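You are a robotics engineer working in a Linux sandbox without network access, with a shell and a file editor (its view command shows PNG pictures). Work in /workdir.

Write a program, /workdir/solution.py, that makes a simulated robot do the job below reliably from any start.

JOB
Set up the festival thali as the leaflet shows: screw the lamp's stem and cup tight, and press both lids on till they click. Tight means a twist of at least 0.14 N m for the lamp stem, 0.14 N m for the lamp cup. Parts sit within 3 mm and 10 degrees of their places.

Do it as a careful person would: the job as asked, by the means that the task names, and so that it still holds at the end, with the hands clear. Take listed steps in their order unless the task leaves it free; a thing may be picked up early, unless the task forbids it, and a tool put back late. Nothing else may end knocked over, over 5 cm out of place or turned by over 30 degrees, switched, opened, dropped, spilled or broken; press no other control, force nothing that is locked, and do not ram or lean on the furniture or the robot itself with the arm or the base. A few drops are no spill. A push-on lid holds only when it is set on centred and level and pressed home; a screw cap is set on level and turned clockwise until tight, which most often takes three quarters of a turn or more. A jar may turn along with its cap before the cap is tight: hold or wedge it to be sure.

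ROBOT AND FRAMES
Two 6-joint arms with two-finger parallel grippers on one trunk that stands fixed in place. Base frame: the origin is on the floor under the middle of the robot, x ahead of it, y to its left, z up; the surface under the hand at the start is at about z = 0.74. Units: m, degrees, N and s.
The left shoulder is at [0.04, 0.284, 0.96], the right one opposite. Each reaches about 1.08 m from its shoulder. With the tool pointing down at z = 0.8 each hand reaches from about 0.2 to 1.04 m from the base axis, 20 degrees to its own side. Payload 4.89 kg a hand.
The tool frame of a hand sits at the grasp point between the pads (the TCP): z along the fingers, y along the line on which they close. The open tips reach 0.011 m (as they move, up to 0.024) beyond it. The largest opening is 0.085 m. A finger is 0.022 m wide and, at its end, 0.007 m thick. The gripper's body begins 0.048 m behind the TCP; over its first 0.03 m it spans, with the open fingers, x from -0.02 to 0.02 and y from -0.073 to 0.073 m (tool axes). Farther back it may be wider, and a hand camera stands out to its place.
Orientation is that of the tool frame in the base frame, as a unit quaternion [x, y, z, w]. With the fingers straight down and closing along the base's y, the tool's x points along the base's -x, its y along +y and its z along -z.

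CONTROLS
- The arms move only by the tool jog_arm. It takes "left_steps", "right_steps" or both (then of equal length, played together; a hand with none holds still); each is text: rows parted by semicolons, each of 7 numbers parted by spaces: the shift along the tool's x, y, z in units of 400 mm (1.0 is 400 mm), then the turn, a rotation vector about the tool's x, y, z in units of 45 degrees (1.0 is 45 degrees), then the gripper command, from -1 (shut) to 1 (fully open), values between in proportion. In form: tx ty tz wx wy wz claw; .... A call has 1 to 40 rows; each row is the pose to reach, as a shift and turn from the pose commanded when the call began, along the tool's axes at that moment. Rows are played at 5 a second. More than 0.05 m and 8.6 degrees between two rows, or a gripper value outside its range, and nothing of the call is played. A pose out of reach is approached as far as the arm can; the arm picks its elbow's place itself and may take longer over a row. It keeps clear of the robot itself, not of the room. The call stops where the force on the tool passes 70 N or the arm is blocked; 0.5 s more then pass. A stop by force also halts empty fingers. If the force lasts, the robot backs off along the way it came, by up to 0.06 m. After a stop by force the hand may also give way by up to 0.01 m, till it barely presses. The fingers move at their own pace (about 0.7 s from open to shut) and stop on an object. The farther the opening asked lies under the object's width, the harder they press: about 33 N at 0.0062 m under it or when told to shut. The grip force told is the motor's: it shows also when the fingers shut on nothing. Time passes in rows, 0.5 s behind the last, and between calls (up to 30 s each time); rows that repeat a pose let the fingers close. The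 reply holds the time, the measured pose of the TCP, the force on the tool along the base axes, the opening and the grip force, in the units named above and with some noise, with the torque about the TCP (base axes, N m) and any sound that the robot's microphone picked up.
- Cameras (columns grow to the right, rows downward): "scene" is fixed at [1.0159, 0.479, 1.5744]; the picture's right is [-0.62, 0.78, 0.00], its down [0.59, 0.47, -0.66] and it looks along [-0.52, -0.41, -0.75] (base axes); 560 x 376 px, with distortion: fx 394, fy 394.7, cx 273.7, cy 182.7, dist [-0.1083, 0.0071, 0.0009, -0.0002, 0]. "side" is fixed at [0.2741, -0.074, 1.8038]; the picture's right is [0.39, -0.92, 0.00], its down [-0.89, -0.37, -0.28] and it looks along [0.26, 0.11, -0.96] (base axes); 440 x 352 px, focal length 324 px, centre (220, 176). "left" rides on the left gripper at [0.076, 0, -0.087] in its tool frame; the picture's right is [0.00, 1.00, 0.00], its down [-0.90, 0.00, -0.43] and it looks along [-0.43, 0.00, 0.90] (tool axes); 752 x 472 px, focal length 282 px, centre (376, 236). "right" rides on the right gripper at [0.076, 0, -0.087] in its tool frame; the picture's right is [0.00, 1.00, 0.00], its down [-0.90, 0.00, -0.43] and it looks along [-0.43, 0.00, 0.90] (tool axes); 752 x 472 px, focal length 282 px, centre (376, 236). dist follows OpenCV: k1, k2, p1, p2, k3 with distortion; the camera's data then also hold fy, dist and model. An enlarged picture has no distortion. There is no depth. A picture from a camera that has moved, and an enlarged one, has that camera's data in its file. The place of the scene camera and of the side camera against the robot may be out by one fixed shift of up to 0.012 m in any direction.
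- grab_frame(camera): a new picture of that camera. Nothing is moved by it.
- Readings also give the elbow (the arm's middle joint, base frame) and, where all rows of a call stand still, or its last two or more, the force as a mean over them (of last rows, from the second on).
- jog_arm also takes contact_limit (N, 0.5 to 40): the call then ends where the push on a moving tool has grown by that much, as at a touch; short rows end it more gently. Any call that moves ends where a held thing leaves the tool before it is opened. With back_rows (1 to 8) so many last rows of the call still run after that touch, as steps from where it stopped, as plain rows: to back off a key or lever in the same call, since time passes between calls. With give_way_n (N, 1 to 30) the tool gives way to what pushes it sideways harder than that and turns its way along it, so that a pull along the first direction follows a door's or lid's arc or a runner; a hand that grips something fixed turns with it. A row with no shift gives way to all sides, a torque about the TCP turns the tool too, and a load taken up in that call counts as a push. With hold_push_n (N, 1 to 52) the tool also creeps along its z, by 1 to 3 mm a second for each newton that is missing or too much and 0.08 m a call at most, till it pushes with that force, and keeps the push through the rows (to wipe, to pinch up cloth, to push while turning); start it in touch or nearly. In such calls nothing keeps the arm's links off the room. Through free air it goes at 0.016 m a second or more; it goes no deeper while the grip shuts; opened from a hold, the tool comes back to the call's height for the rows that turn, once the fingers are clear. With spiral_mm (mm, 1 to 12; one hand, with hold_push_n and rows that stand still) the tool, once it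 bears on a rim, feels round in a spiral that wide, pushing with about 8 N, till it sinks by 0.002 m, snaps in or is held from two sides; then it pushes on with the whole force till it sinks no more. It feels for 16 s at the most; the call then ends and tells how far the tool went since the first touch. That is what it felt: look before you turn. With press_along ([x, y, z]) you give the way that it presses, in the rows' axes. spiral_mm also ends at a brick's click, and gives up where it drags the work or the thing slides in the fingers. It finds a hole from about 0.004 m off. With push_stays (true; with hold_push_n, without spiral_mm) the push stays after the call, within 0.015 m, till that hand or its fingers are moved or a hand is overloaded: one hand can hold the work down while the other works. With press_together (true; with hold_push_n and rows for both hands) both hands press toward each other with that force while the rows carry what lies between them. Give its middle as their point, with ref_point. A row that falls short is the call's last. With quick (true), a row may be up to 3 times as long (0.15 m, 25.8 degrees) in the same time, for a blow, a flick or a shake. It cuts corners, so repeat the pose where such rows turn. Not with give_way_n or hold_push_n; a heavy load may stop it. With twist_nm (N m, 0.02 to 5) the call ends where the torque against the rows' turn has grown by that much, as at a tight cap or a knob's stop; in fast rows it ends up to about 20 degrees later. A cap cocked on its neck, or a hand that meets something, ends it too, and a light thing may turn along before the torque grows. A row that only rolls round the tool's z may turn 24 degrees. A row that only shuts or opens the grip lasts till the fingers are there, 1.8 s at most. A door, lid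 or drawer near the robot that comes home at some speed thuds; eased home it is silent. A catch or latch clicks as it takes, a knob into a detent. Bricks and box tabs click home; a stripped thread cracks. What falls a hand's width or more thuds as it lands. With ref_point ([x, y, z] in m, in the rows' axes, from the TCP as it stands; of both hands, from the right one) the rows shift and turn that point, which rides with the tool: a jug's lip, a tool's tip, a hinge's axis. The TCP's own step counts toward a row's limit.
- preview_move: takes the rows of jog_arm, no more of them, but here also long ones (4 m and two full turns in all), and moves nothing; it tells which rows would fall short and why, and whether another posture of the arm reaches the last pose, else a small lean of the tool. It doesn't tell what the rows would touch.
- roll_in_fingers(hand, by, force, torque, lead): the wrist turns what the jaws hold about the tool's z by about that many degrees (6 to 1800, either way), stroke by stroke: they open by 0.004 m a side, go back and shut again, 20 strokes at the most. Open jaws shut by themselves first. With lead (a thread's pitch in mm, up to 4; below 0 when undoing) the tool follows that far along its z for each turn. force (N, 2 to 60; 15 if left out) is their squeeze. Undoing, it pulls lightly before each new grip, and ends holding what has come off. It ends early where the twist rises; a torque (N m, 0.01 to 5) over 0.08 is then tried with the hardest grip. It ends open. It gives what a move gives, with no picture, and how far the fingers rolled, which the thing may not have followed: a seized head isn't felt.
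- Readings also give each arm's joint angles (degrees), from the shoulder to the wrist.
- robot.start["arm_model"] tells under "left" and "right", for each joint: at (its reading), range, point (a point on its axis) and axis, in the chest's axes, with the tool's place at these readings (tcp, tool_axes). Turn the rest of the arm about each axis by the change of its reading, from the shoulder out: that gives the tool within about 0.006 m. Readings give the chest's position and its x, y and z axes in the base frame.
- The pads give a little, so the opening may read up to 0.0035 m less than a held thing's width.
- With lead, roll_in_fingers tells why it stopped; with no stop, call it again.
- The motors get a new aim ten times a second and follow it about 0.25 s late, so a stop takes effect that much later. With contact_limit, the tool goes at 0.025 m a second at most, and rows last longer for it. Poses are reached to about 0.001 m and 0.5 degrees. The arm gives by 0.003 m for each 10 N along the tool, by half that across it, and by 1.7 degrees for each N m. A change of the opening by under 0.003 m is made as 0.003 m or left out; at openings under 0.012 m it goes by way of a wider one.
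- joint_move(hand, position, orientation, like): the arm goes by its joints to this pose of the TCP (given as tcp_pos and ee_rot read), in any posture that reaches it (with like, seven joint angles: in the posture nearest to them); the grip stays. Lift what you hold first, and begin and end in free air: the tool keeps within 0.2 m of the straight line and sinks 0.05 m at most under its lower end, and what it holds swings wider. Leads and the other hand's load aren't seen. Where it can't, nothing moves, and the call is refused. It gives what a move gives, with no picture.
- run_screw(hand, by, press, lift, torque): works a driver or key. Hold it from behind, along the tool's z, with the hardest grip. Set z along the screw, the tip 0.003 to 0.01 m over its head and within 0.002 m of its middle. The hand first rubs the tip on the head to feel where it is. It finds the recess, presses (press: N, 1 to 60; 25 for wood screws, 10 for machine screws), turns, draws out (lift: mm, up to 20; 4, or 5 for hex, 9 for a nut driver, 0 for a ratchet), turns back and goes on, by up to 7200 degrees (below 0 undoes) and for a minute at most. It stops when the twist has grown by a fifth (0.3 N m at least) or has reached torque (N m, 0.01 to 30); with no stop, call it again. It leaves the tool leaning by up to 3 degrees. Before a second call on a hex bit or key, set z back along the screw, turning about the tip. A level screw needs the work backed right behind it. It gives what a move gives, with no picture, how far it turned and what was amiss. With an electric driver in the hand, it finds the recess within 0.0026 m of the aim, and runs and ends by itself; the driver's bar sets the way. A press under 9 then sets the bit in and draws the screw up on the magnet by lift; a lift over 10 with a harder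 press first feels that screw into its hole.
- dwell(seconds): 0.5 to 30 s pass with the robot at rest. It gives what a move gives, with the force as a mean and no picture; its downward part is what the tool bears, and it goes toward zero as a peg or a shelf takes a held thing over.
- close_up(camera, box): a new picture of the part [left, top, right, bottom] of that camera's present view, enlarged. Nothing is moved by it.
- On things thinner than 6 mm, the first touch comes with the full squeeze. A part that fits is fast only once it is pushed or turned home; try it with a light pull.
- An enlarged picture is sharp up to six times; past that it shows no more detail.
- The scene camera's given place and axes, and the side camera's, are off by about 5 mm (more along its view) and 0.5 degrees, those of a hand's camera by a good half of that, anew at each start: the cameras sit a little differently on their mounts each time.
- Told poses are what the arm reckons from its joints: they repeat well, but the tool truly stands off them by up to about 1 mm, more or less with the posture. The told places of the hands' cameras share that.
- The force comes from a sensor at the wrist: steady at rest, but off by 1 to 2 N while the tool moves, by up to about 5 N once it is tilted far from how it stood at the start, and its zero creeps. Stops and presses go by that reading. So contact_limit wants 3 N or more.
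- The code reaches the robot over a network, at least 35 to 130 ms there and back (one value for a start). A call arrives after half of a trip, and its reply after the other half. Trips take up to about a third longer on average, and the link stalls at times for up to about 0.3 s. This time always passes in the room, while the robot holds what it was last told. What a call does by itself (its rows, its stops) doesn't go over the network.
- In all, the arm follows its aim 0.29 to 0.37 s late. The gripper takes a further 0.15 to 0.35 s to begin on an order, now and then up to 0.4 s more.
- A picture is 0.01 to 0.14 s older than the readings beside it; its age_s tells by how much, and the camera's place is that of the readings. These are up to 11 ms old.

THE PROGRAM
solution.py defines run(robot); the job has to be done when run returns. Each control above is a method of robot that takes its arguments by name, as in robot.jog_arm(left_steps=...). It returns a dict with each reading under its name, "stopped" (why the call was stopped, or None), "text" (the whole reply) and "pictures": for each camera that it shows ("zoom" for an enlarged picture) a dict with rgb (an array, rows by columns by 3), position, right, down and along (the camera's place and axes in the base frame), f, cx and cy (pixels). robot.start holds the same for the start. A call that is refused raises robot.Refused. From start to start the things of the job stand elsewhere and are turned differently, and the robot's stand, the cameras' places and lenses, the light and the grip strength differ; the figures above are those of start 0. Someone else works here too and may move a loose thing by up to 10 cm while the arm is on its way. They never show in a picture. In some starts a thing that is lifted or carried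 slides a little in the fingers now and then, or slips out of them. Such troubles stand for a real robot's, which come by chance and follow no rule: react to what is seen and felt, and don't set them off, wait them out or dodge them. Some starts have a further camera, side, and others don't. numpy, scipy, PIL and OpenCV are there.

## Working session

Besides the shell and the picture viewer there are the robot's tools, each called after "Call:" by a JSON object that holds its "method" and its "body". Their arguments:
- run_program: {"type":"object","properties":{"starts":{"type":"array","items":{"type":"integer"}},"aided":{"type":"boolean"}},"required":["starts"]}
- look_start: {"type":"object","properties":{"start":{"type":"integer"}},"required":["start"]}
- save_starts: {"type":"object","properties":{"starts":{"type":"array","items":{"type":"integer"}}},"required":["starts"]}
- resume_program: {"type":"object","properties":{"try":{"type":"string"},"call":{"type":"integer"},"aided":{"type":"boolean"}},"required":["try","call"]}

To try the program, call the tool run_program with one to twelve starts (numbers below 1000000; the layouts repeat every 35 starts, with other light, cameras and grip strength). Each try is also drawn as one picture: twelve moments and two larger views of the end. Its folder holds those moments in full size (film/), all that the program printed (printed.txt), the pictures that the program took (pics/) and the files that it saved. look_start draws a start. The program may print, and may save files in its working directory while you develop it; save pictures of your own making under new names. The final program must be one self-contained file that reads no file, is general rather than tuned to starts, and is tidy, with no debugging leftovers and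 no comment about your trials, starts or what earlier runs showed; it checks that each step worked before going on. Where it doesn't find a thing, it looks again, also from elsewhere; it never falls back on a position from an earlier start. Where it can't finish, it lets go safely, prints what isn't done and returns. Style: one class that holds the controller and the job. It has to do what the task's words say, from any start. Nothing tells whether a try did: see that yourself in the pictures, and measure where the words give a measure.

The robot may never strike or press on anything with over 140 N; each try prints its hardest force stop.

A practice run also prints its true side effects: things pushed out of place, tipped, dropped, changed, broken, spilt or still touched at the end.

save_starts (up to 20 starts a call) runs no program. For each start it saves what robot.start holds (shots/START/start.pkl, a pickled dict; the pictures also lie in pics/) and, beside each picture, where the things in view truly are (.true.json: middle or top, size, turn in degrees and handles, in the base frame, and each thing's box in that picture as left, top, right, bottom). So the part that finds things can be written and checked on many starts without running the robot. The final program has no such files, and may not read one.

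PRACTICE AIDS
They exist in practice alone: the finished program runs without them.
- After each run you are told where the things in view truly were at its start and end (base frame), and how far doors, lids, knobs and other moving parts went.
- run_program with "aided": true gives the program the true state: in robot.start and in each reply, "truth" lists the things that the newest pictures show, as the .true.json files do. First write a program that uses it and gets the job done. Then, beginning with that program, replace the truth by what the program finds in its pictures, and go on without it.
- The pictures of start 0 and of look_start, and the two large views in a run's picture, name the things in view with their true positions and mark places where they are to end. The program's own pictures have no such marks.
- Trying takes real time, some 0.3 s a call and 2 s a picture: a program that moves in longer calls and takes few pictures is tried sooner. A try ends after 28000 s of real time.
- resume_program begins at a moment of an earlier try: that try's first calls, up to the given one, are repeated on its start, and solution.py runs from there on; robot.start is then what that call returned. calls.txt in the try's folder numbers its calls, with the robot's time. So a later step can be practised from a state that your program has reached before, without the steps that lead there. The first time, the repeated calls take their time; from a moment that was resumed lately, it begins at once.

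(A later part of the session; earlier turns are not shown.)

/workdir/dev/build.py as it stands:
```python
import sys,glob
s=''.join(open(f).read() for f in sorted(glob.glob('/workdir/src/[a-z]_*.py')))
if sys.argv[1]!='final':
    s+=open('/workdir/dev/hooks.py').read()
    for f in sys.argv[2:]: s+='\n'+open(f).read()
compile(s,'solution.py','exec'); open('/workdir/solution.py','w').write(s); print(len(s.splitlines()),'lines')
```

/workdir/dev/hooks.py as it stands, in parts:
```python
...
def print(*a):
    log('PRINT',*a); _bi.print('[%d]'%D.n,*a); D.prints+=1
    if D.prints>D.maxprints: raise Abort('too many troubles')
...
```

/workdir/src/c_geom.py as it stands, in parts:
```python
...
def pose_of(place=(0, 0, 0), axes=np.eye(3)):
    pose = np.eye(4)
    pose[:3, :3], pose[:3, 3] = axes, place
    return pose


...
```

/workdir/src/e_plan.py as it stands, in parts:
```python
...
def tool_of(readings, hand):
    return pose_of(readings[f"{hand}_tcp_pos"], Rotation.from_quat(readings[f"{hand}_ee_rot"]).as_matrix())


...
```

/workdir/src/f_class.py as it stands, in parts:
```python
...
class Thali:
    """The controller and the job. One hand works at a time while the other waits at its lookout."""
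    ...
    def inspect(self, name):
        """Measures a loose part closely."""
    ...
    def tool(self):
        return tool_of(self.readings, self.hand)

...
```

```bash
cd /workdir && cat src/d_vision.py
```

```text
# -------------------------------------------------------------------------------------- vision
#
# A view holds a picture (rgb, f, centre), the pose of its camera (x right, y down, z along), the
# colour that the board has for this camera, and the pose and opening of the hand that carries it.

def project(view, points):
    local = apply(inverse(view.camera), points)
    return view.centre + view.f * local[..., :2] / np.maximum(local[..., 2:], 1e-3)


def ray_to_level(view, pixel, height):
    """Where the ray through a pixel meets the level plane at this height."""
    ray = view.camera[:3, :3] @ np.append((np.asarray(pixel) - view.centre) / view.f, 1)
    return view.camera[:3, 3] + ray * (height - view.camera[2, 3]) / min(ray[2], -1e-3)


def slid_to_height(view, shape, pose, rise):
    """The pose, moved along the line of sight till it has risen by so much."""
    sight = apply(pose, shape.middle) - view.camera[:3, 3]
    return shifted(pose, sight * rise / sight[2])


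def gap(shape, pose, ground):
    """How high the shape floats; ground is a function that gives the height under points."""
    points = apply(pose, shape.cloud)
    return float(np.min(points[:, 2] - ground(points)))


def oddness(shape, pose, ground):
    """How unlikely it is that the shape rests like this: afloat, toppling or upside down."""
    points = apply(pose, shape.cloud)
    gaps = points[:, 2] - ground(points)
    support = cv2.convexHull(np.float32(points[gaps < gaps.min() + 0.002, :2]))
    overhang = -cv2.pointPolygonTest(support, tuple(apply(pose, shape.middle)[:2]), True)
    propped = np.ptp(points[:, 2] - gaps) > 0.002
    askew = not propped and (1 < tilt_of(pose) < 45 or overhang > 0.006)
    return min(1, (gaps.min() / 0.012) ** 2) + 0.3 * askew + 0.3 * (tilt_of(pose) > 120)


def sample(image, pixels):
    pixels = np.asarray(pixels, np.float32)
    flat = pixels.reshape(len(pixels), -1, 2)
    values = cv2.remap(image, flat, None, cv2.INTER_LINEAR, borderMode=cv2.BORDER_CONSTANT)
    return values.reshape(pixels.shape[:-1] + image.shape[2:])


def with_edges(view, grain):
    """Adds the measures of the picture's edges to a view whose pixels are about grain wide."""
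    log = np.log(cv2.GaussianBlur(view.rgb, (0, 0), 0.8) + 15)
    grey = log.mean(axis=2, keepdims=True)
    channels = 0.6 * grey + 1.6 * (log - grey)
    dx, dy = cv2.Sobel(channels, -1, 1, 0, scale=1 / 8), cv2.Sobel(channels, -1, 0, 1, scale=1 / 8)
    view.tensor = np.dstack([(dx * dx).sum(2), (dx * dy).sum(2), (dy * dy).sum(2)])
    view.faint = 0.012 + 2 * np.sqrt(np.percentile(view.tensor[..., 0] + view.tensor[..., 2], 30))
    view.grain, view.maps, view.paints = grain, None, None
    return view


def focus(view, point, radius, grain):
    """The view as a camera would see it that looks straight at the point."""
    sight = point - view.camera[:3, 3]
    axes = swing(view.camera[:3, 2], sight) @ view.camera[:3, :3]
    half = round(radius / grain)
    near = SimpleNamespace(**vars(view))
    near.camera = pose_of(view.camera[:3, 3], axes)
    near.f, near.centre = np.linalg.norm(sight) / grain, np.array([half, half], float)

    def lens(of):
        return np.array([[of.f, 0, of.centre[0]], [0, of.f, of.centre[1]], [0, 0, 1]])

    def warp(image):
        mapping = lens(near) @ axes.T @ view.camera[:3, :3] @ np.linalg.inv(lens(view))
        return cv2.warpPerspective(image, mapping, (2 * half + 1,) * 2, borderMode=cv2.BORDER_REPLICATE)

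    near.rgb = warp(cv2.GaussianBlur(view.rgb, (0, 0), max(0.6, 0.45 * view.f / near.f)))
    near.inside = warp(view.inside)
    return with_edges(near, grain)


def paint_odds(rgb, board_colour):
    """For each paint: by what logarithm it explains each colour better than just anything would."""
    log = np.log((rgb + 6) / (board_colour + 6))
    hue = log[..., [0, 2]] - log[..., 1:2]
    noise = 0.8 / (rgb.min(axis=-1) + 6)
    densities = []
    for start, end, scatter in HUES.values():
        line = np.subtract(end, start)
        along = np.clip((hue - start) @ line / (line @ line), 0, 1)
        variance = scatter ** 2 + noise ** 2
        miss = np.sum((hue - start - along[..., None] * line) ** 2, axis=-1) / variance
        area = 2 * np.pi * variance + np.sqrt(2 * np.pi * variance) * np.linalg.norm(line)
        densities.append((1 + miss / 6) ** -4 / area)
    anything = 0.5 * np.mean(densities, axis=0) + 0.25 * (densities[-2] + densities[-1]) + 0.02
    odds = np.log(0.15 + 0.85 * np.minimum(np.array(densities) / anything, 7))
    odds[0] = np.maximum(odds[0], odds[1] - 0.3)
    glare = (rgb.max(axis=-1) > 245) | (rgb[..., 1] > 2.1 * board_colour[1])
    return np.float32(np.where(glare, np.maximum(odds, 0.5), odds))


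def paint_maps(view):
    if view.paints is None:
        view.paints = paint_odds(cv2.GaussianBlur(view.rgb, (0, 0), 0.7), view.board_colour)
    return view.paints


def edge_strength(view, tensor, across):
    """The contrast across this direction and, from 0 to 1, how clearly that is an edge."""
    x, y = across[..., 0], across[..., 1]
    normal = tensor[..., 0] * x * x + 2 * tensor[..., 1] * x * y + tensor[..., 2] * y * y
    along = tensor[..., 0] + tensor[..., 2] - normal
    contrast = np.maximum(normal - 5 * along, 0)
    return np.sqrt(contrast), contrast / (contrast + view.faint ** 2)


def in_sight(view, points, blockers=()):
    """Which points are in the picture and hidden by neither the fingers nor a blocker."""
    eye, to_tool = view.camera[:3, 3], inverse(view.tool)
    seen = sample(view.inside, project(view, points)) > 0.99
    seen &= ~hidden_by_hand(apply(to_tool, points), apply(to_tool, eye), view.opening)
    for shape, pose in blockers:
        seen &= ~hidden_by_shape(shape, apply(inverse(pose), points), apply(inverse(pose), eye))
    return seen


def model_edges(view, shape, pose, blockers=()):
    """The edges that the shape would show: own points, own tangents and weights."""
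    points, tangents, weights = edges_seen(shape, apply(inverse(pose), view.camera[:3, 3]))
    seen = in_sight(view, apply(pose, points), blockers) if len(points) else []
    return points[seen], tangents[seen], weights[seen]


def pixels_and_normals(view, pose, points, tangents):
    pixels = project(view, apply(pose, points))
    along = unit(project(view, apply(pose, points + tangents * 1e-4)) - pixels)
    return pixels, along[:, ::-1] * (1, -1)


def match_edges(view, pixels, across, spread):
    """For each model edge: the offset in pixels of the likeliest edge near it, and the trust in it."""
    reach = int(2.5 * spread + 2)
    steps = np.arange(-reach, reach + 1)
    tensor = sample(view.tensor, pixels[:, None] + steps[:, None] * across[:, None])
    contrast, strength = edge_strength(view, tensor, across[:, None])
    before, at, after = contrast[:, :-2], contrast[:, 1:-1], contrast[:, 2:]
    peaks = (at >= before) & (at > after)
    offsets = steps[1:-1] + (after - before) / np.where(peaks, 4 * at - 2 * (before + after), np.inf)
    trust = peaks * strength[:, 1:-1] * np.exp(-0.5 * (offsets / spread) ** 2)
    best = np.arange(len(pixels)), (trust * np.sqrt(at)).argmax(axis=1)
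    return offsets[best], trust[best]


def edge_equations(view, pose, edges, spread):
    """Edge points in the base frame, how their offsets change as they move, the offsets and weights."""
    points, tangents, weights = edges
    pixels, across = pixels_and_normals(view, pose, points, tangents)
    offsets, trust = match_edges(view, pixels, across, spread / view.grain)
    world = apply(pose, points)
    local = apply(inverse(view.camera), world)
    inward = -np.sum(across * local[:, :2], axis=1) / local[:, 2]
    slopes = np.column_stack([across, inward]) * view.f / local[:, 2:] @ view.camera[:3, :3].T
    return world, slopes * view.grain, offsets * view.grain, weights * trust


ANY_WAY, ON_THE_LEVEL, UNTILTED, UNTURNED = (0, 1, 2, 3, 4, 5), (0, 1, 5), (0, 1, 2, 5), (0, 1, 2)


def refine(views, shape, pose, spreads, free=ANY_WAY, blockers=(), ground=None):
    """Draws the shape's edges onto those of the pictures.

    The spreads say how far to look in each round. Of the shifts along and the turns about x, y
    and z, only the free ones change. Where the ground is given, the shape rests on it.
    """
    free, scale = list(free), np.array([1, 1, 1, 40, 40, 40])
    for spread in spreads:
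        edges = [model_edges(view, shape, pose, blockers) for view in views]
        for _ in range(3):
            middle = apply(pose, shape.middle)
            matrix, vector = np.eye(6) * 0.02, np.zeros(6)
            for view, seen in zip(views, edges):
                if len(seen[0]):
                    world, slopes, offsets, weights = edge_equations(view, pose, seen, spread)
                    rows = np.hstack([slopes, np.cross(world - middle, slopes)]) * scale
                    matrix += rows.T @ (rows * weights[:, None])
                    vector += rows.T @ (offsets * weights)
            if ground:
                matrix[2, 2] += 1.0
                vector[2] -= gap(shape, pose, ground)
            step = np.zeros(6)
            step[free] = np.linalg.solve(matrix[np.ix_(free, free)], vector[free]) * scale[free]
            pose = shifted(turned(pose, Rotation.from_rotvec(step[3:]).as_matrix(), middle), step[:3])
    return pose


def edge_support(views, shape, pose, blockers=(), spread=0.0005):
    """The share of the shape's edges that the pictures bear out, and how many edge points show."""
    borne, count = 0.0, 0.0
    for view in views:
        edges = model_edges(view, shape, pose, blockers)
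        if len(edges[0]):
            borne += edge_equations(view, pose, edges, spread)[3].sum()
            count += edges[2].sum()
    return borne / max(count, 12), count / len(views)


def paint_support(views, shape, pose, blockers=()):
    """The mean odds of the shape's paints in the pictures, and the area that shows."""
    total, area = 0.0, 0.0
    for view in views:
        points, paints, areas = skin_seen(shape, apply(inverse(pose), view.camera[:3, 3]))
        seen = in_sight(view, apply(pose, points), blockers)
        column, row = np.round(project(view, apply(pose, points[seen]))).astype(int).T
        total += paint_maps(view)[paints[seen], row, column] @ areas[seen]
        area += areas[seen].sum()
    return total / max(area, 1e-4), area / len(views)


def judge(views, shape, pose, blockers=()):
    """A sighting: the pose, the evidence for it, and whether that is enough to believe it."""
    edges, count = edge_support(views, shape, pose, blockers)
    paint, area = paint_support(views, shape, pose, blockers)
    return SimpleNamespace(pose=pose, edges=edges, paint=paint, sure=edges + 0.12 * paint > 0.58,
                           evidence=(edges - 0.45) * np.sqrt(count / 20) + paint * area / 0.003)


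def evidence_maps(view):
    """One map for each of twelve edge directions, widened so that a near miss counts."""
    if view.maps is None:
        maps = [edge_strength(view, view.tensor, way)[1] for way in heading(np.arange(12) * 15.0)]
        widened = [cv2.GaussianBlur(cv2.dilate(np.float32(m), np.ones((3, 3))), (0, 0), 1.0) for m in maps]
        view.maps = np.array(widened) * view.inside
    return view.maps


def sweep(view, shape, guesses, reach):
    """Slides the shape over the picture. A guess is a pose and the rolls about the line of sight to
    try with it. Gives the best pose for each, the best of all first."""
    maps = evidence_maps(view)
    if shape.skin is not None:
        maps = np.concatenate([maps, paint_maps(view) * view.inside])
    reach = round(reach / view.grain / 2) * 2
    maps = np.pad(maps, ((0, 0), (reach, reach), (reach, reach)))
    size, last = maps.shape[1], len(view.rgb) - 1
    shifts = np.array(list(product(range(-reach, reach + 1, 2), repeat=2)))
    eye, axes, results = view.camera[:3, 3], view.camera[:3, :3], []
    for pose, rolls in guesses:
        points, tangents, weights = edges_seen(shape, apply(inverse(pose), eye))
        pixels, across = pixels_and_normals(view, pose, points, tangents)
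        directions = np.degrees(np.arctan2(across[:, 1], across[:, 0]))
        weights, paints = weights / max(weights.sum(), 1), np.zeros(0, int)
        if shape.skin is not None:
            points, paints, areas = (row[::2] for row in skin_seen(shape, apply(inverse(pose), eye)))
            pixels = np.vstack([pixels, project(view, apply(pose, points))])
            weights = np.concatenate([weights, 0.2 * areas / areas.sum()])
        for roll in rolls:
            spots = (pixels - view.centre) @ turn(UP, roll)[:2, :2].T + view.centre
            column, row = np.clip(np.round(spots), 0, last).astype(int).T + reach
            layer = np.concatenate([np.round((directions + roll) / 15).astype(int) % 12, paints + 12])
            cells = ((layer * size + row) * size + column)[:, None] + shifts @ (1, size)
            scores = np.float32(weights) @ maps.take(cells)
            moved = axes[:, :2] @ shifts[scores.argmax()] * view.grain
            results.append((scores.max(), shifted(turned(pose, turn(axes[:, 2], roll), eye), moved)))
    return [pose for _, pose in sorted(results, key=lambda result: -result[0])]


def any_attitude(view, shape, middle):
    """Guesses for a part whose middle is on the line of sight, turned any way."""
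    axes = view.camera[:3, :3]
    guesses, half_turn = [], 22 if shape.height > 0.055 else 15
    for lean, spin in product(np.linspace(0, 180, half_turn + 1), range(0, 72, 12) if shape.leaves else [0]):
        attitude = axes @ turn((1, 0, 0), lean) @ turn(UP, spin)
        count = max(1, round(2 * half_turn * np.sin(np.radians(lean))))
        guesses.append((pose_of(middle - attitude @ shape.middle, attitude), np.arange(count) * 360 / count))
    return guesses


def distinct(poses, count):
    """The first poses whose axes differ clearly from each other."""
    chosen = []
    for pose in poses:
        if len(chosen) < count and all(angle_between(pose[:3, 2], other[:3, 2]) > 17 for other in chosen):
            chosen.append(pose)
    return chosen


def recognise(views, shape, spot, ground, reach=0.012, blockers=()):
    """The likeliest sighting of a part that rests near the spot. The search is in the first view."""

    def rested(pose):
        for _ in range(2):
            pose = slid_to_height(views[0], shape, pose, -gap(shape, pose, ground))
        return pose

    def fitted(pose, free):
        pose = refine(coarse, shape, rested(pose), (0.0018, 0.001, 0.0007), free, blockers, ground)
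        sighting = judge(coarse, shape, pose, blockers)
        sighting.evidence += 0.15 * (free == UNTILTED) - oddness(shape, pose, ground)
        sighting.free = free
        return sighting

    spot = apply(rested(pose_of(spot - shape.middle)), shape.middle)
    coarse = [focus(view, spot, 0.052 + reach, 0.0006) for view in views]
    standing = [(pose_of(spot - shape.middle, turn(UP, spin)), [0]) for spin in range(0, 72, 8)]
    sightings = [fitted(sweep(coarse[0], shape, standing, reach)[0], UNTILTED)]
    sightings += [fitted(pose, ANY_WAY) for pose in
                  distinct(sweep(coarse[0], shape, any_attitude(coarse[0], shape, spot), reach), 7)]
    best = max(sightings, key=lambda sighting: sighting.evidence)
    fine = [focus(view, apply(best.pose, shape.middle), 0.046, 0.0003) for view in views]
    best.pose = refine(fine, shape, best.pose, (0.0006, 0.0004), best.free, blockers, ground)
    return best


def follow(views, shape, guesses, reach, blockers=()):
    """The likeliest sighting of a part that should be near the first guess, or else near another."""
    middle = apply(guesses[0], shape.middle)
    coarse = [focus(view, middle, 0.046 + reach, 0.0005) for view in views]
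    swept = sweep(coarse[0], shape, [(pose, [0]) for pose in guesses], reach)
    sightings = []
    for pose, free in [(guesses[0], UNTURNED), (guesses[0], ANY_WAY)] + [(pose, ANY_WAY) for pose in swept[:3]]:
        sighting = judge(coarse, shape, refine(coarse, shape, pose, (0.0015, 0.001, 0.0007), free, blockers),
                         blockers)
        sighting.evidence += 0.03 * (free == UNTURNED) - 0.01 * angle_between(sighting.pose[:3, 2], guesses[0][:3, 2])
        sighting.free = free
        sightings.append(sighting)
    best = max(sightings, key=lambda sighting: sighting.evidence)
    fine = [focus(view, apply(best.pose, shape.middle), 0.046, 0.0003) for view in views]
    best.pose = refine(fine, shape, best.pose, (0.0005, 0.0003), best.free, blockers)
    return best


def fit_plate(views, guess, turns, reach, free=UNTILTED, blockers=()):
    """The pose of the plate and the support for it. The search is in the first view."""
    marks = plate_marks(rings=True)
    coarse = [focus(view, guess[:3, 3], 0.135 + reach, 0.0009) for view in views]
    guesses = [(shifted(turned(guess, turn(UP, angle), guess[:3, 3]), depth * coarse[0].camera[:3, 2]), [0])
               for angle in turns for depth in (-0.005, 0, 0.005)]
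    fits = [refine(coarse, marks, pose, (0.0015, 0.001), free, blockers)
            for pose in [guess] + sweep(coarse[0], marks, guesses, reach)[:min(6, len(turns))]]
    pose = max(fits, key=lambda fit: edge_support(coarse, marks, fit, blockers, 0.0007)[0])
    fine, marks = [focus(view, pose[:3, 3], 0.15, 0.0004) for view in views], plate_marks(rings=False)
    pose = refine(fine, marks, pose, (0.0007, 0.0004), free, blockers)
    return pose, edge_support(fine, marks, pose, blockers, 0.0004)[0]


def stud_toward_gap(view, plate):
    """Of the plate's six turns that look alike, the one that has the stud where no ring is."""
    near, ring = focus(view, plate[:3, 3], 0.135, 0.0006), ring_marks(180)
    turns = [plate @ pose_of(axes=turn(UP, angle)) for angle in range(0, 360, 60)]
    return min(turns, key=lambda pose: edge_support([near], ring, pose, spread=0.001)[0])


def reddest_disc(view, height):
    """The middle of the disc on this level that looks most like the plate's red floor."""
    step = 0.005
    grid = np.stack(np.meshgrid(np.arange(0.2, 1.1, step), np.arange(-0.55, 0.6, step), [height]), -1)[:, :, 0]
    red, green, blue = np.moveaxis(sample(cv2.GaussianBlur(view.rgb, (0, 0), 0.8), project(view, grid)) + 6, -1, 0)
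    out = np.hypot(*np.mgrid[-34:35, -34:35]) * step
    disc = np.float32(out < 0.122) - np.float32((out > 0.13) & (out < 0.17))
    scores = cv2.filter2D(np.float32((red > 1.5 * green) & (blue > 0.75 * green)), -1, disc)
    return grid.reshape(-1, 3)[scores.argmax()]


def stand_outs(view, covers):
    """Pixels at which something small stands out from board and table: first by its colour, then by
    its brightness. Covers are clouds of points whose outlines are left out."""
    odds, pixels = paint_maps(view), []
    colourful = (odds[:-2].max(axis=0) - odds[-2:].max(axis=0)) / 2
    grey = cv2.GaussianBlur(np.log(view.rgb.mean(axis=2) + 6), (0, 0), 1.5)
    bright = (cv2.morphologyEx(grey, cv2.MORPH_TOPHAT, np.ones((45, 45), np.uint8)) - 0.25) / 0.25
    for measure in (colourful, bright):
        foreign = np.float32(np.clip(measure, 0, 1))
        for cloud in covers:
            cv2.fillConvexPoly(foreign, cv2.convexHull(np.int32(np.clip(project(view, cloud), -9999, 9999))), 0)
        blobs = cv2.GaussianBlur(foreign, (0, 0), 6) - cv2.GaussianBlur(foreign, (0, 0), 16)
        rows, columns = np.nonzero((blobs == cv2.dilate(blobs, np.ones((15, 15), np.uint8))) & (blobs > 0.12))
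        for pixel in np.column_stack([columns, rows])[np.argsort(-blobs[rows, columns])]:
            if all(length(pixel - other) > 7 for other in pixels):
                pixels.append(pixel)
    return pixels


def paint_share(view, shape, spot):
    """How much of the picture round a spot has the shape's paints."""
    near = focus(view, spot, 0.022, 0.001)
    return float(np.mean(paint_maps(near)[np.unique(shape.skin[:, 7]).astype(int)].max(axis=0) > 0.45))


def fit_outline(views, shape, guess, reach, turns):
    """The pose of a large thing that stands on the level, from its outline in wide views."""
    wires = shape.wires
    offsets = np.arange(-reach, reach + 0.001, 0.006)
    shifts = np.array(list(product(offsets, offsets, [0])))
    best = -1, guess
    for angle in turns:
        pose, scores = turned(guess, turn(UP, angle), guess[:3, 3]), 0
        points = apply(pose, wires[:, :3]) + shifts[:, None]
        for view in views:
            across = pixels_and_normals(view, pose, wires[:, :3], wires[:, 3:6])[1]
            layer = np.round(np.degrees(np.arctan2(across[:, 1], across[:, 0])) / 15).astype(int) % 12
            pixels = np.clip(project(view, points), 0, np.array(view.inside.shape[::-1]) - 1)
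            column, row = np.moveaxis(np.round(pixels).astype(int), -1, 0)
            scores = scores + evidence_maps(view)[layer, row, column].mean(axis=1)
        if scores.max() > best[0]:
            best = scores.max(), shifted(pose, shifts[scores.argmax()])
    pose = refine(views, shape, best[1], (0.004, 0.002), ON_THE_LEVEL)
    return pose, edge_support(views, shape, pose, spread=0.003)[0]


def solve_mount(views, plates):
    """The shift and turn of a hand camera that bring its views of the plate to agree, the plate's
    pose, and the angle by which the views still disagree."""
    marks = plate_marks(rings=False).wires[::5, :3]
    shown = [marks[in_sight(view, apply(plate, marks))] for view, plate in zip(views, plates)]
    targets = [project(view, apply(plate, points)) / view.f for view, plate, points in zip(views, plates, shown)]

    def unpack(x):
        return (pose_of(x[:3], Rotation.from_rotvec(x[3:6]).as_matrix()),
                pose_of(x[6:9], turn(UP, np.degrees(x[9]))))

    def errors(x):
        fault, plate = unpack(x)
        local = [apply(inverse(view.camera @ fault) @ plate, points) for view, points in zip(views, shown)]
        misses = [(p[:, :2] / p[:, 2:] + view.centre / view.f - target).ravel()
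                  for p, view, target in zip(local, views, targets)]
        return np.concatenate(misses + [x[:3] * 0.2, x[3:6] * 0.1])

    result = least_squares(errors, [0] * 6 + [*plates[0][:3, 3], np.radians(bearing(plates[0][:3, 0]))])
    return (*unpack(result.x), float(np.sqrt(np.mean(result.fun ** 2))))
```

```bash
cd /workdir && ls runs | tail -15 && cat dev/lg && grep -n "PRINT" runs/020_start47/log.txt | head -20
```

```text
019_start66
019_start69
020_start37
020_start45
020_start47
020_start48
020_start62
020_start63
020_start66
020_start67
020_start69
020_start73
021_start69
022_start69
023_start69
#!/bin/bash
# lg RUN from to [all]
f=$(ls -d /workdir/runs/$1*/log.txt | head -1)
if [ -z "$4" ]; then x=" rec .*UNSURE\|torque\|twist_nm\|survey\|let_go_safely\|  closed"; else x="zzzz"; fi
awk -v a=$2 -v b=$3 '$1>=a && $1<=b' $f | grep -v "$x" | sed "s/stopped in row [0-9]* ([a-z]* hand): //g; s/the force on the tool changed by.*/TOUCH/; s/'contact_limit'/cl/; s/  */ /g; s/ true tilt/ tt/" | sed -E 's/^ ?([0-9]+) [0-9]+ [0-9]+/\1/' | cut -c1-170
644: 688 1319  121 PRINT coconut: the arm fell short
649: 693 1332  122 PRINT coconut: the arm fell short
654: 698 1345  122 PRINT coconut: the arm fell short
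659: 703 1358  123 PRINT coconut: the arm fell short
664: 708 1371  124 PRINT coconut: the arm fell short
669: 713 1384  124 PRINT coconut: the arm fell short
674: 718 1396  125 PRINT coconut: the arm fell short
679: 723 1410  125 PRINT coconut: the arm fell short
681: 723 1410  125 PRINT Giving up: 8 attempts failed
```

```bash
cd /workdir && dev/lg 020_start47 655 700 all; sed -n 680,692p runs/020_start47/calls.txt | cut -c1-260; ls runs/020_start47 runs/020_start47/film
```

```text
658 plate [686. 119.5 754.2] yaw 0.05 tilt 0.00 s0.75
658 fol crown v170 e0.66 p1.74 ev1.58 sure 3 [772.3 119.3 824.1] tilt 0 err [ 1.3 -2.7 -1.9] tt 0
658 rec crown v170 e0.64 p1.74 ev1.66 sure 4 [772.3 119.4 824.3] tilt 0 err [ 1.3 -2.6 -1.7] tt 0
658 SEATED crown [ 0.2 0.3 -1. ] tilt 0.0
658 install left coconut
658 survey left right
661 inspect right coconut
665 rec coconut v173 e0.89 p1.81 ev1.35 sure 4 [ 712.1 -356.3 765.8] tilt 0 err [ 0.1 -0.3 -0.2] tt 0
665 grip lean 0 slope 0.00 w 34.6 open 53 twist -6 phi 0 rest None
670 fol coconut v174 e0.86 p1.81 ev1.14 sure 6 [ 711.9 -356.3 765.7] tilt 0 err [-0.1 -0.3 -0.3] tt 0
671 jog {cl: 5} [ 711.9 -355.6 785.4] F [0.8, 0.5, 1.7] w 0.0529 0.1 | | 
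675 closed 0.0345 38.6 for 34.6
676 fol coconut v175 e0.81 p1.70 ev1.08 sure 3 [ 712. -355.8 765.4] tilt 0 err [ 0. 0.2 -1.6] tt 0
676 held [ 0.3 0.1 46.7] lean 0.4 bias -0.3
676 set_aside right
677 jog {cl: 5.00033052300507} [ 692.3 -318.6 801.7] F [1.0, -0.2, 0.9] w 0.0345 39.1 | | 
678 jog {cl: 5.00033052300507} [ 661.5 -256. 811.1] F [0.7, -0.4, 0.8] w 0.0345 38.5 | | 
679 jog {cl: 5.00033052300507} [ 654.7 -244.1 810.9] F [0.7, -0.1, 1.2] w 0.0345 38.8 | | 
680 fol coconut v176 e0.82 p1.63 ev1.07 sure 3 [ 655.3 -244.1 790.2] tilt 0 err [ 0.3 -0.1 -1.8] tt 0
680 held [-0.2 0.2 46.9] lean 0.4 bias -0.3
681 put_down_here right
682 jog {cl: 4} [ 654.7 -244. 804.3] F [0.7, -0.3, 1.7] w 0.0345 39.0 | | 
683 jog {cl: 4} [ 654.8 -244.2 795. ] F [1.5, 0.4, 4.5] w 0.0345 38.5 | | 
687 inspect left coconut
688 PRINT coconut: the arm fell short
688 let_go_safely left
688 install left coconut
688 survey left right
692 inspect left coconut
693 PRINT coconut: the arm fell short
693 let_go_safely left
693 install left coconut
693 survey left right
697 inspect left coconut
698 PRINT coconut: the arm fell short
698 let_go_safely left
698 install left coconut
698 survey left right
680 1301.5 s close_up
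681 1302.7 s jog_arm
682 1304.0 s jog_arm
683 1307.2 s jog_arm
684 1308.9 s jog_arm
685 1310.6 s jog_arm
686 1311.9 s jog_arm
687 1314.6 s jog_arm
688 1319.3 s jog_arm
689 1324.1 s jog_arm
690 1325.8 s jog_arm
691 1325.9 s grab_frame
692 1327.2 s jog_arm
runs/020_start47:
calls.txt
film
film.png
log.txt
pics
printed.txt
solution.py
states.pkl
views.pkl

runs/020_start47/film:
00_0s.png
01_50s.png
02_92s.png
03_155s.png
04_223s.png
05_353s.png
06_490s.png
07_713s.png
08_837s.png
09_1031s.png
10_1207s.png
11_1409s.png
```

```bash
cd /workdir && cat > dev/x2.py <<'EOF'
RESUME=('020_start47',687)
def main(T):
    T.hand='left'; name='coconut'
    print('tools',T.tool()[:3,3],tool_of(T.readings,'right')[:3,3], T.board[:3,3])
    orig=Thali.jog
    def jog(s,rows,**o):
        claw=1
        steps = "; ".join(" ".join(f"{value:.5f}" for value in (*row[:3] / 0.4, *row[3:] / 45, claw)) for row in rows)
        r=s.robot.preview_move(**{f"{s.hand}_steps":steps})
        _bi.print('PREVIEW',len(rows),r['text'][:600])
        out=orig(s,rows,**o)
        _bi.print('AT',s.tool()[:3,3]*1e3, s.readings['text'].split('chest axes')[1][60:400])
        return out
    Thali.jog=jog
    T.loose[name]=pose_of((0.6553,-0.2441,0.7495))
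    try: T.inspect(name)
    except RuntimeError as e: print(e)
EOF
python3 dev/build.py dev dev/x2.py
```

```text
1988 lines
```

Call:
{"method": "resume_program", "body": {"try": "020_start47", "call": 687, "aided": true}}

```text
start 47: the program ran to its end; ended at 1319 s after 2 calls; force stops 0; side effects: none; picture: runs/024_start47/film.png
truly, at the start (base frame, m): tea light middle [0.568, -0.238, 0.757], turned 114.0 degrees; powder pot middle [0.803, -0.218, 0.765], turned -147.0 degrees; rice pot middle [0.664, 0.376, 0.765], turned 176.0 degrees; copper urn middle [0.677, -0.148, 0.778], turned -171.0 degrees; leaf crown middle [0.497, 0.502, 0.763], turned 115.0 degrees; model coconut middle [0.712, -0.356, 0.766], turned -27.0 degrees; hand bell middle [0.495, -0.073, 0.782], turned -37.0 degrees; sweet bowl middle [0.707, 0.515, 0.76], turned 136.0 degrees; laddoo sweet middle [0.754, -0.111, 0.767], turned 64.0 degrees; lamp stem middle [0.593, 0.395, 0.764], turned 141.0 degrees; lamp cup middle [0.578, 0.587, 0.75], turned -83.0 degrees; powder pot lid middle [0.574, 0.308, 0.762], turned -164.0 degrees; rice pot lid middle [0.648, -0.077, 0.762], turned 107.0 degrees; thali plate middle [0.685, 0.12, 0.757], turned -90.0 degrees; green project board middle [0.675, 0.12, 0.744], turned -90.0 degrees
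truly, at the end (base frame, m): tea light middle [0.6, 0.119, 0.826], turned 150.0 degrees; powder pot middle [0.642, 0.194, 0.77], turned -110.0 degrees; rice pot middle [0.643, 0.045, 0.77], turned 162.0 degrees; copper urn middle [0.772, 0.12, 0.783], turned -164.0 degrees; leaf crown middle [0.771, 0.122, 0.826], turned 126.0 degrees; model coconut middle [0.655, -0.244, 0.775], turned -26.0 degrees; hand bell middle [0.729, 0.194, 0.792], turned -27.0 degrees; sweet bowl middle [0.729, 0.045, 0.765], turned 122.0 degrees; laddoo sweet middle [0.729, 0.045, 0.777], turned 81.0 degrees; lamp stem middle [0.6, 0.119, 0.784], turned -168.0 degrees; lamp cup middle [0.6, 0.119, 0.816], turned -87.0 degrees; powder pot lid middle [0.642, 0.194, 0.793], turned 175.0 degrees; rice pot lid middle [0.643, 0.045, 0.793], turned 149.0 degrees; thali plate middle [0.686, 0.119, 0.757], turned -90.0 degrees; green project board middle [0.675, 0.12, 0.744], turned -90.0 degrees; thali leaflet middle [1.003, 0.099, 0.873], turned -77.0 degrees
[687] tools [0.6 0.5 1.2] [ 0.6 -0.3  1.2] [0.7 0.1 0.7]
PREVIEW 21 left hand would fall short: row 19, 20, 21 (row 19: the arm would meet the other arm; short by 0.034 m and 0.0 degrees; no clear posture reaches the last pose from here; it does with the tool turned by [-15.0, 0.0, -1.0] degrees about the base axes)
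AT [ 651.4 -177.2  905.8] 
[689] the arm fell short
```

```bash
cd /workdir && grep -n "lowered" runs/020_start*/log.txt | grep -v True | cut -c1-150; echo; for r in runs/020_start*; do grep -A400 "install .* coconut" $r/log.txt | grep lowered | cut -c1-100 | sed "s|^|$r |"; done; dev/lg 020_start69 596 622 all
```

```text
runs/020_start69/log.txt:1153: 954 1717  279   lowered [0.1 0.5 2.5] False
runs/020_start69/log.txt:1165: 969 1738  280   lowered [-0.5 -0.3  2.6] False
runs/020_start69/log.txt:1177: 984 1760  281   lowered [0.  0.9 2.4] False

runs/020_start37  738 1498  108   lowered [-0.1 -0.3 -0.3] True
runs/020_start45  792 1471  149   lowered [-1.  -0.2 -0.1] True
runs/020_start48  697 1378  125   lowered [ 0.3 -0.3 -0.2] True
runs/020_start62  697 1408  113   lowered [0.2 0.1 0.1] True
runs/020_start63  735 1371  107   lowered [0.4 0.1 0.3] True
runs/020_start66  725 1448  132   lowered [-0.2  0.   0.7] True
runs/020_start67  696 1356  101   lowered [ 0.2 -0.   0. ] True
runs/020_start69  954 1717  279   lowered [0.1 0.5 2.5] False
runs/020_start69  969 1738  280   lowered [-0.5 -0.3  2.6] False
runs/020_start69  984 1760  281   lowered [0.  0.9 2.4] False
runs/020_start69 1030 1845  284   lowered [ 0.4 -0.4  0.4] True
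runs/020_start73  753 1414  129   lowered [ 0.7 -0.1  0.1] True
596 plate [584.2 119.9 754.3] yaw -0.17 tilt 0.00 s0.58
596 fol rice lid v201 e0.65 p1.24 ev0.94 sure 3 [540.6 45.8 793.1] tilt 0 err [-0.4 -0.2 0.1] tt 0
596 rec rice lid v201 e0.63 p1.27 ev1.02 sure 4 [540.5 45.8 793.1] tilt 0 err [-0.5 -0.2 0.1] tt 0
596 SEATED rice lid [-0.3 -0.4 -0.2] tilt 0.0
596 install right powder lid
596 survey right left
599 inspect left powder lid
603 rec powder lid v204 e0.76 p1.63 ev1.29 sure 6 [403.6 437.8 759.3] tilt 19 err [-0.4 -0.2 0.3] tt 19
603 grip None
603 grip lean 9 slope 0.00 w 39.8 open 58 twist 31 phi 10 rest 0
608 fol powder lid v205 e0.83 p1.47 ev1.40 sure 3 [403.9 437.6 758.8] tilt 19 err [-0.1 -0.4 -0.2] tt 19
609 jog {cl: 5} [401.1 437.9 775. ] F [0.3, 0.1, 0.2] w 0.0579 0.0 | | 
613 PRINT powder lid: the jaws do not feel it
613 let_go_safely left
615 PRINT letting go: the arm fell short
615 install left powder lid
615 survey left left
617 inspect left powder lid
621 rec powder lid v208 e0.76 p1.63 ev1.30 sure 6 [403.5 437. 758.8] tilt 18 err [-0.5 -0. -0.2] tt 19
621 grip None
621 grip lean 8 slope 0.00 w 39.8 open 58 twist 31 phi 10 rest 0
```

```bash
cd /workdir && dev/lg 020_start69 935 972 all | cut -c1-150; dev/lg 020_start69 1018 1034 all | cut -c1-150
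```

```text
935 fol coconut v311 e0.75 p1.61 ev0.95 sure 3 [ 557.5 -211.6 774.4] tilt 0 err [ 0.5 0.4 -0.6] tt 0
935 held [ 0.2 0.1 46.3] lean 0.5 bias -1.8
935 seat right
936 jog {cl: 5.028421511087561} [ 577.5 -174.1 810.6] F [-0.5, 0.1, 1.8] w 0.0348 21.0 | | 
937 jog {cl: 5.028421511087561} [ 612.5 -112.5 811. ] F [-0.6, 0.4, 1.1] w 0.0345 18.5 | | 
938 jog {cl: 5.028421511087561} [648.5 -51.5 810.7] F [-0.8, 0.4, 1.4] w 0.0345 18.2 | | 
939 jog {cl: 5.028421511087561} [684.2 10.3 865.7] F [-0.2, 0.1, 1.0] w 0.0345 18.1 | | 
940 jog {cl: 5.028421511087561} [683.4 71. 914.2] F [0.0, 0.4, 1.3] w 0.0345 18.0 | | 
941 jog {cl: 5.028421511087561} [671.4 120.2 904.9] F [-0.4, 0.4, 1.8] w 0.0345 18.4 | | 
942 fol coconut v312 e0.65 p1.77 ev0.77 sure 6 [672.7 120.7 885.1] tilt 3 err [ 0.7 0.7 -0.9] tt 3
942 held [-0.2 1.2 44.8] lean 3.1 bias -1.8
943 plate [585.1 119.7 754.5] yaw -0.10 tilt 0.00 s0.53
947 jog {cl: 3} [671.2 120.6 896.1] F [-0.1, 0.3, 1.6] w 0.0345 18.0 | | 
948 jog {cl: 3} [671.2 120.6 890.6] F [-0.5, 0.4, 2.2] w 0.0345 18.4 | | 
949 jog {cl: 3} [671.2 120.7 884.9] F [-0.3, 1.0, 1.8] w 0.0345 18.6 | | 
950 jog {cl: 3} [670.9 120.6 881.1] F [-0.3, 0.4, 1.5] w 0.0345 18.3 | | 
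951 jog {cl: 3} [670.9 120.5 876.5] F [-0.5, 0.2, 1.7] w 0.0345 18.3 | | 
952 jog {cl: 3} [671.3 120.5 871. ] F [-0.5, 0.5, 1.4] w 0.0345 18.6 | | 
953 jog {cl: 3} [671.4 120.8 866.2] F [-0.4, 0.5, 2.2] w 0.0345 18.5 | | 
954 jog {cl: 3} [671.2 121.1 865.8] F [-0.6, 0.7, 2.6] w 0.0345 17.9 | TOUCH
954 lowered [0.1 0.5 2.5] False
957 fol coconut v314 e0.66 p1.77 ev0.85 sure 3 [672.6 119.8 884.3] tilt 0 err [ 0.6 -0.2 -1.7] tt 0
957 held [ 0. 1.4 44.6] lean 3.1 bias -1.8
958 plate [584.9 119.8 754.7] yaw -0.14 tilt 0.00 s0.54
962 jog {cl: 3} [672.1 120.7 895.7] F [-0.2, 0.6, 2.0] w 0.0345 18.8 | | 
963 jog {cl: 3} [671.4 120.8 889.9] F [0.0, 0.5, 1.9] w 0.0345 18.1 | | 
964 jog {cl: 3} [671.6 120.6 885.6] F [-0.8, 0.9, 1.9] w 0.0345 18.7 | | 
965 jog {cl: 3} [671.6 120.8 880.1] F [0.3, 0.7, 1.4] w 0.0345 18.3 | | 
966 jog {cl: 3} [671.5 120.9 875.3] F [-0.5, 1.0, 1.6] w 0.0345 19.0 | | 
967 jog {cl: 3} [671.6 120.8 870. ] F [-0.5, 0.4, 1.7] w 0.0345 18.1 | | 
968 jog {cl: 3} [670.9 120.6 865.7] F [-0.4, 0.6, 2.7] w 0.0345 18.2 | | 
969 jog {cl: 3} [670.7 120.2 865.9] F [-0.7, 0.6, 2.6] w 0.0345 18.4 | TOUCH
969 lowered [-0.5 -0.3 2.6] False
972 fol coconut v316 e0.62 p1.77 ev0.78 sure 3 [673.4 120.6 885. ] tilt 0 err [ 0.4 0.6 -1. ] tt 1
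972 held [-0. 1.4 44.6] lean 3.1 bias -1.8
1018 fol coconut v324 e0.68 p1.78 ev0.88 sure 3 [672. 120.7 884.5] tilt 0 err [-0. 0.7 -0.5] tt 0
1018 held [ 0.6 0.2 46.9] lean 0.4 bias -2.0
1019 plate [584.8 120.3 754.1] yaw -0.12 tilt 0.00 s0.48
1023 jog {cl: 3} [672.7 120.9 897.7] F [0.1, 1.0, 2.1] w 0.0345 18.5 | | 
1024 jog {cl: 3} [672. 120.8 891.4] F [0.3, 0.0, 1.8] w 0.0345 19.0 | | 
1025 jog {cl: 3} [673. 121. 887.1] F [0.1, 0.4, 1.5] w 0.0345 18.5 | | 
1026 jog {cl: 3} [671.7 120.4 882.5] F [-0.3, 0.7, 2.0] w 0.0345 18.5 | | 
1027 jog {cl: 3} [672.8 121. 876.2] F [0.0, 0.3, 1.1] w 0.0345 18.1 | | 
1028 jog {cl: 3} [672.1 120.5 872.9] F [-0.4, 0.5, 1.7] w 0.0345 19.0 | | 
1029 jog {cl: 3} [672.3 120.6 866.4] F [-0.3, 0.9, 1.8] w 0.0345 18.6 | | 
1030 jog {cl: 3} [672.7 120.1 865.5] F [-0.4, 0.9, 1.8] w 0.0345 18.6 | | 
1030 lowered [ 0.4 -0.4 0.4] True
1033 confirm right coconut
```

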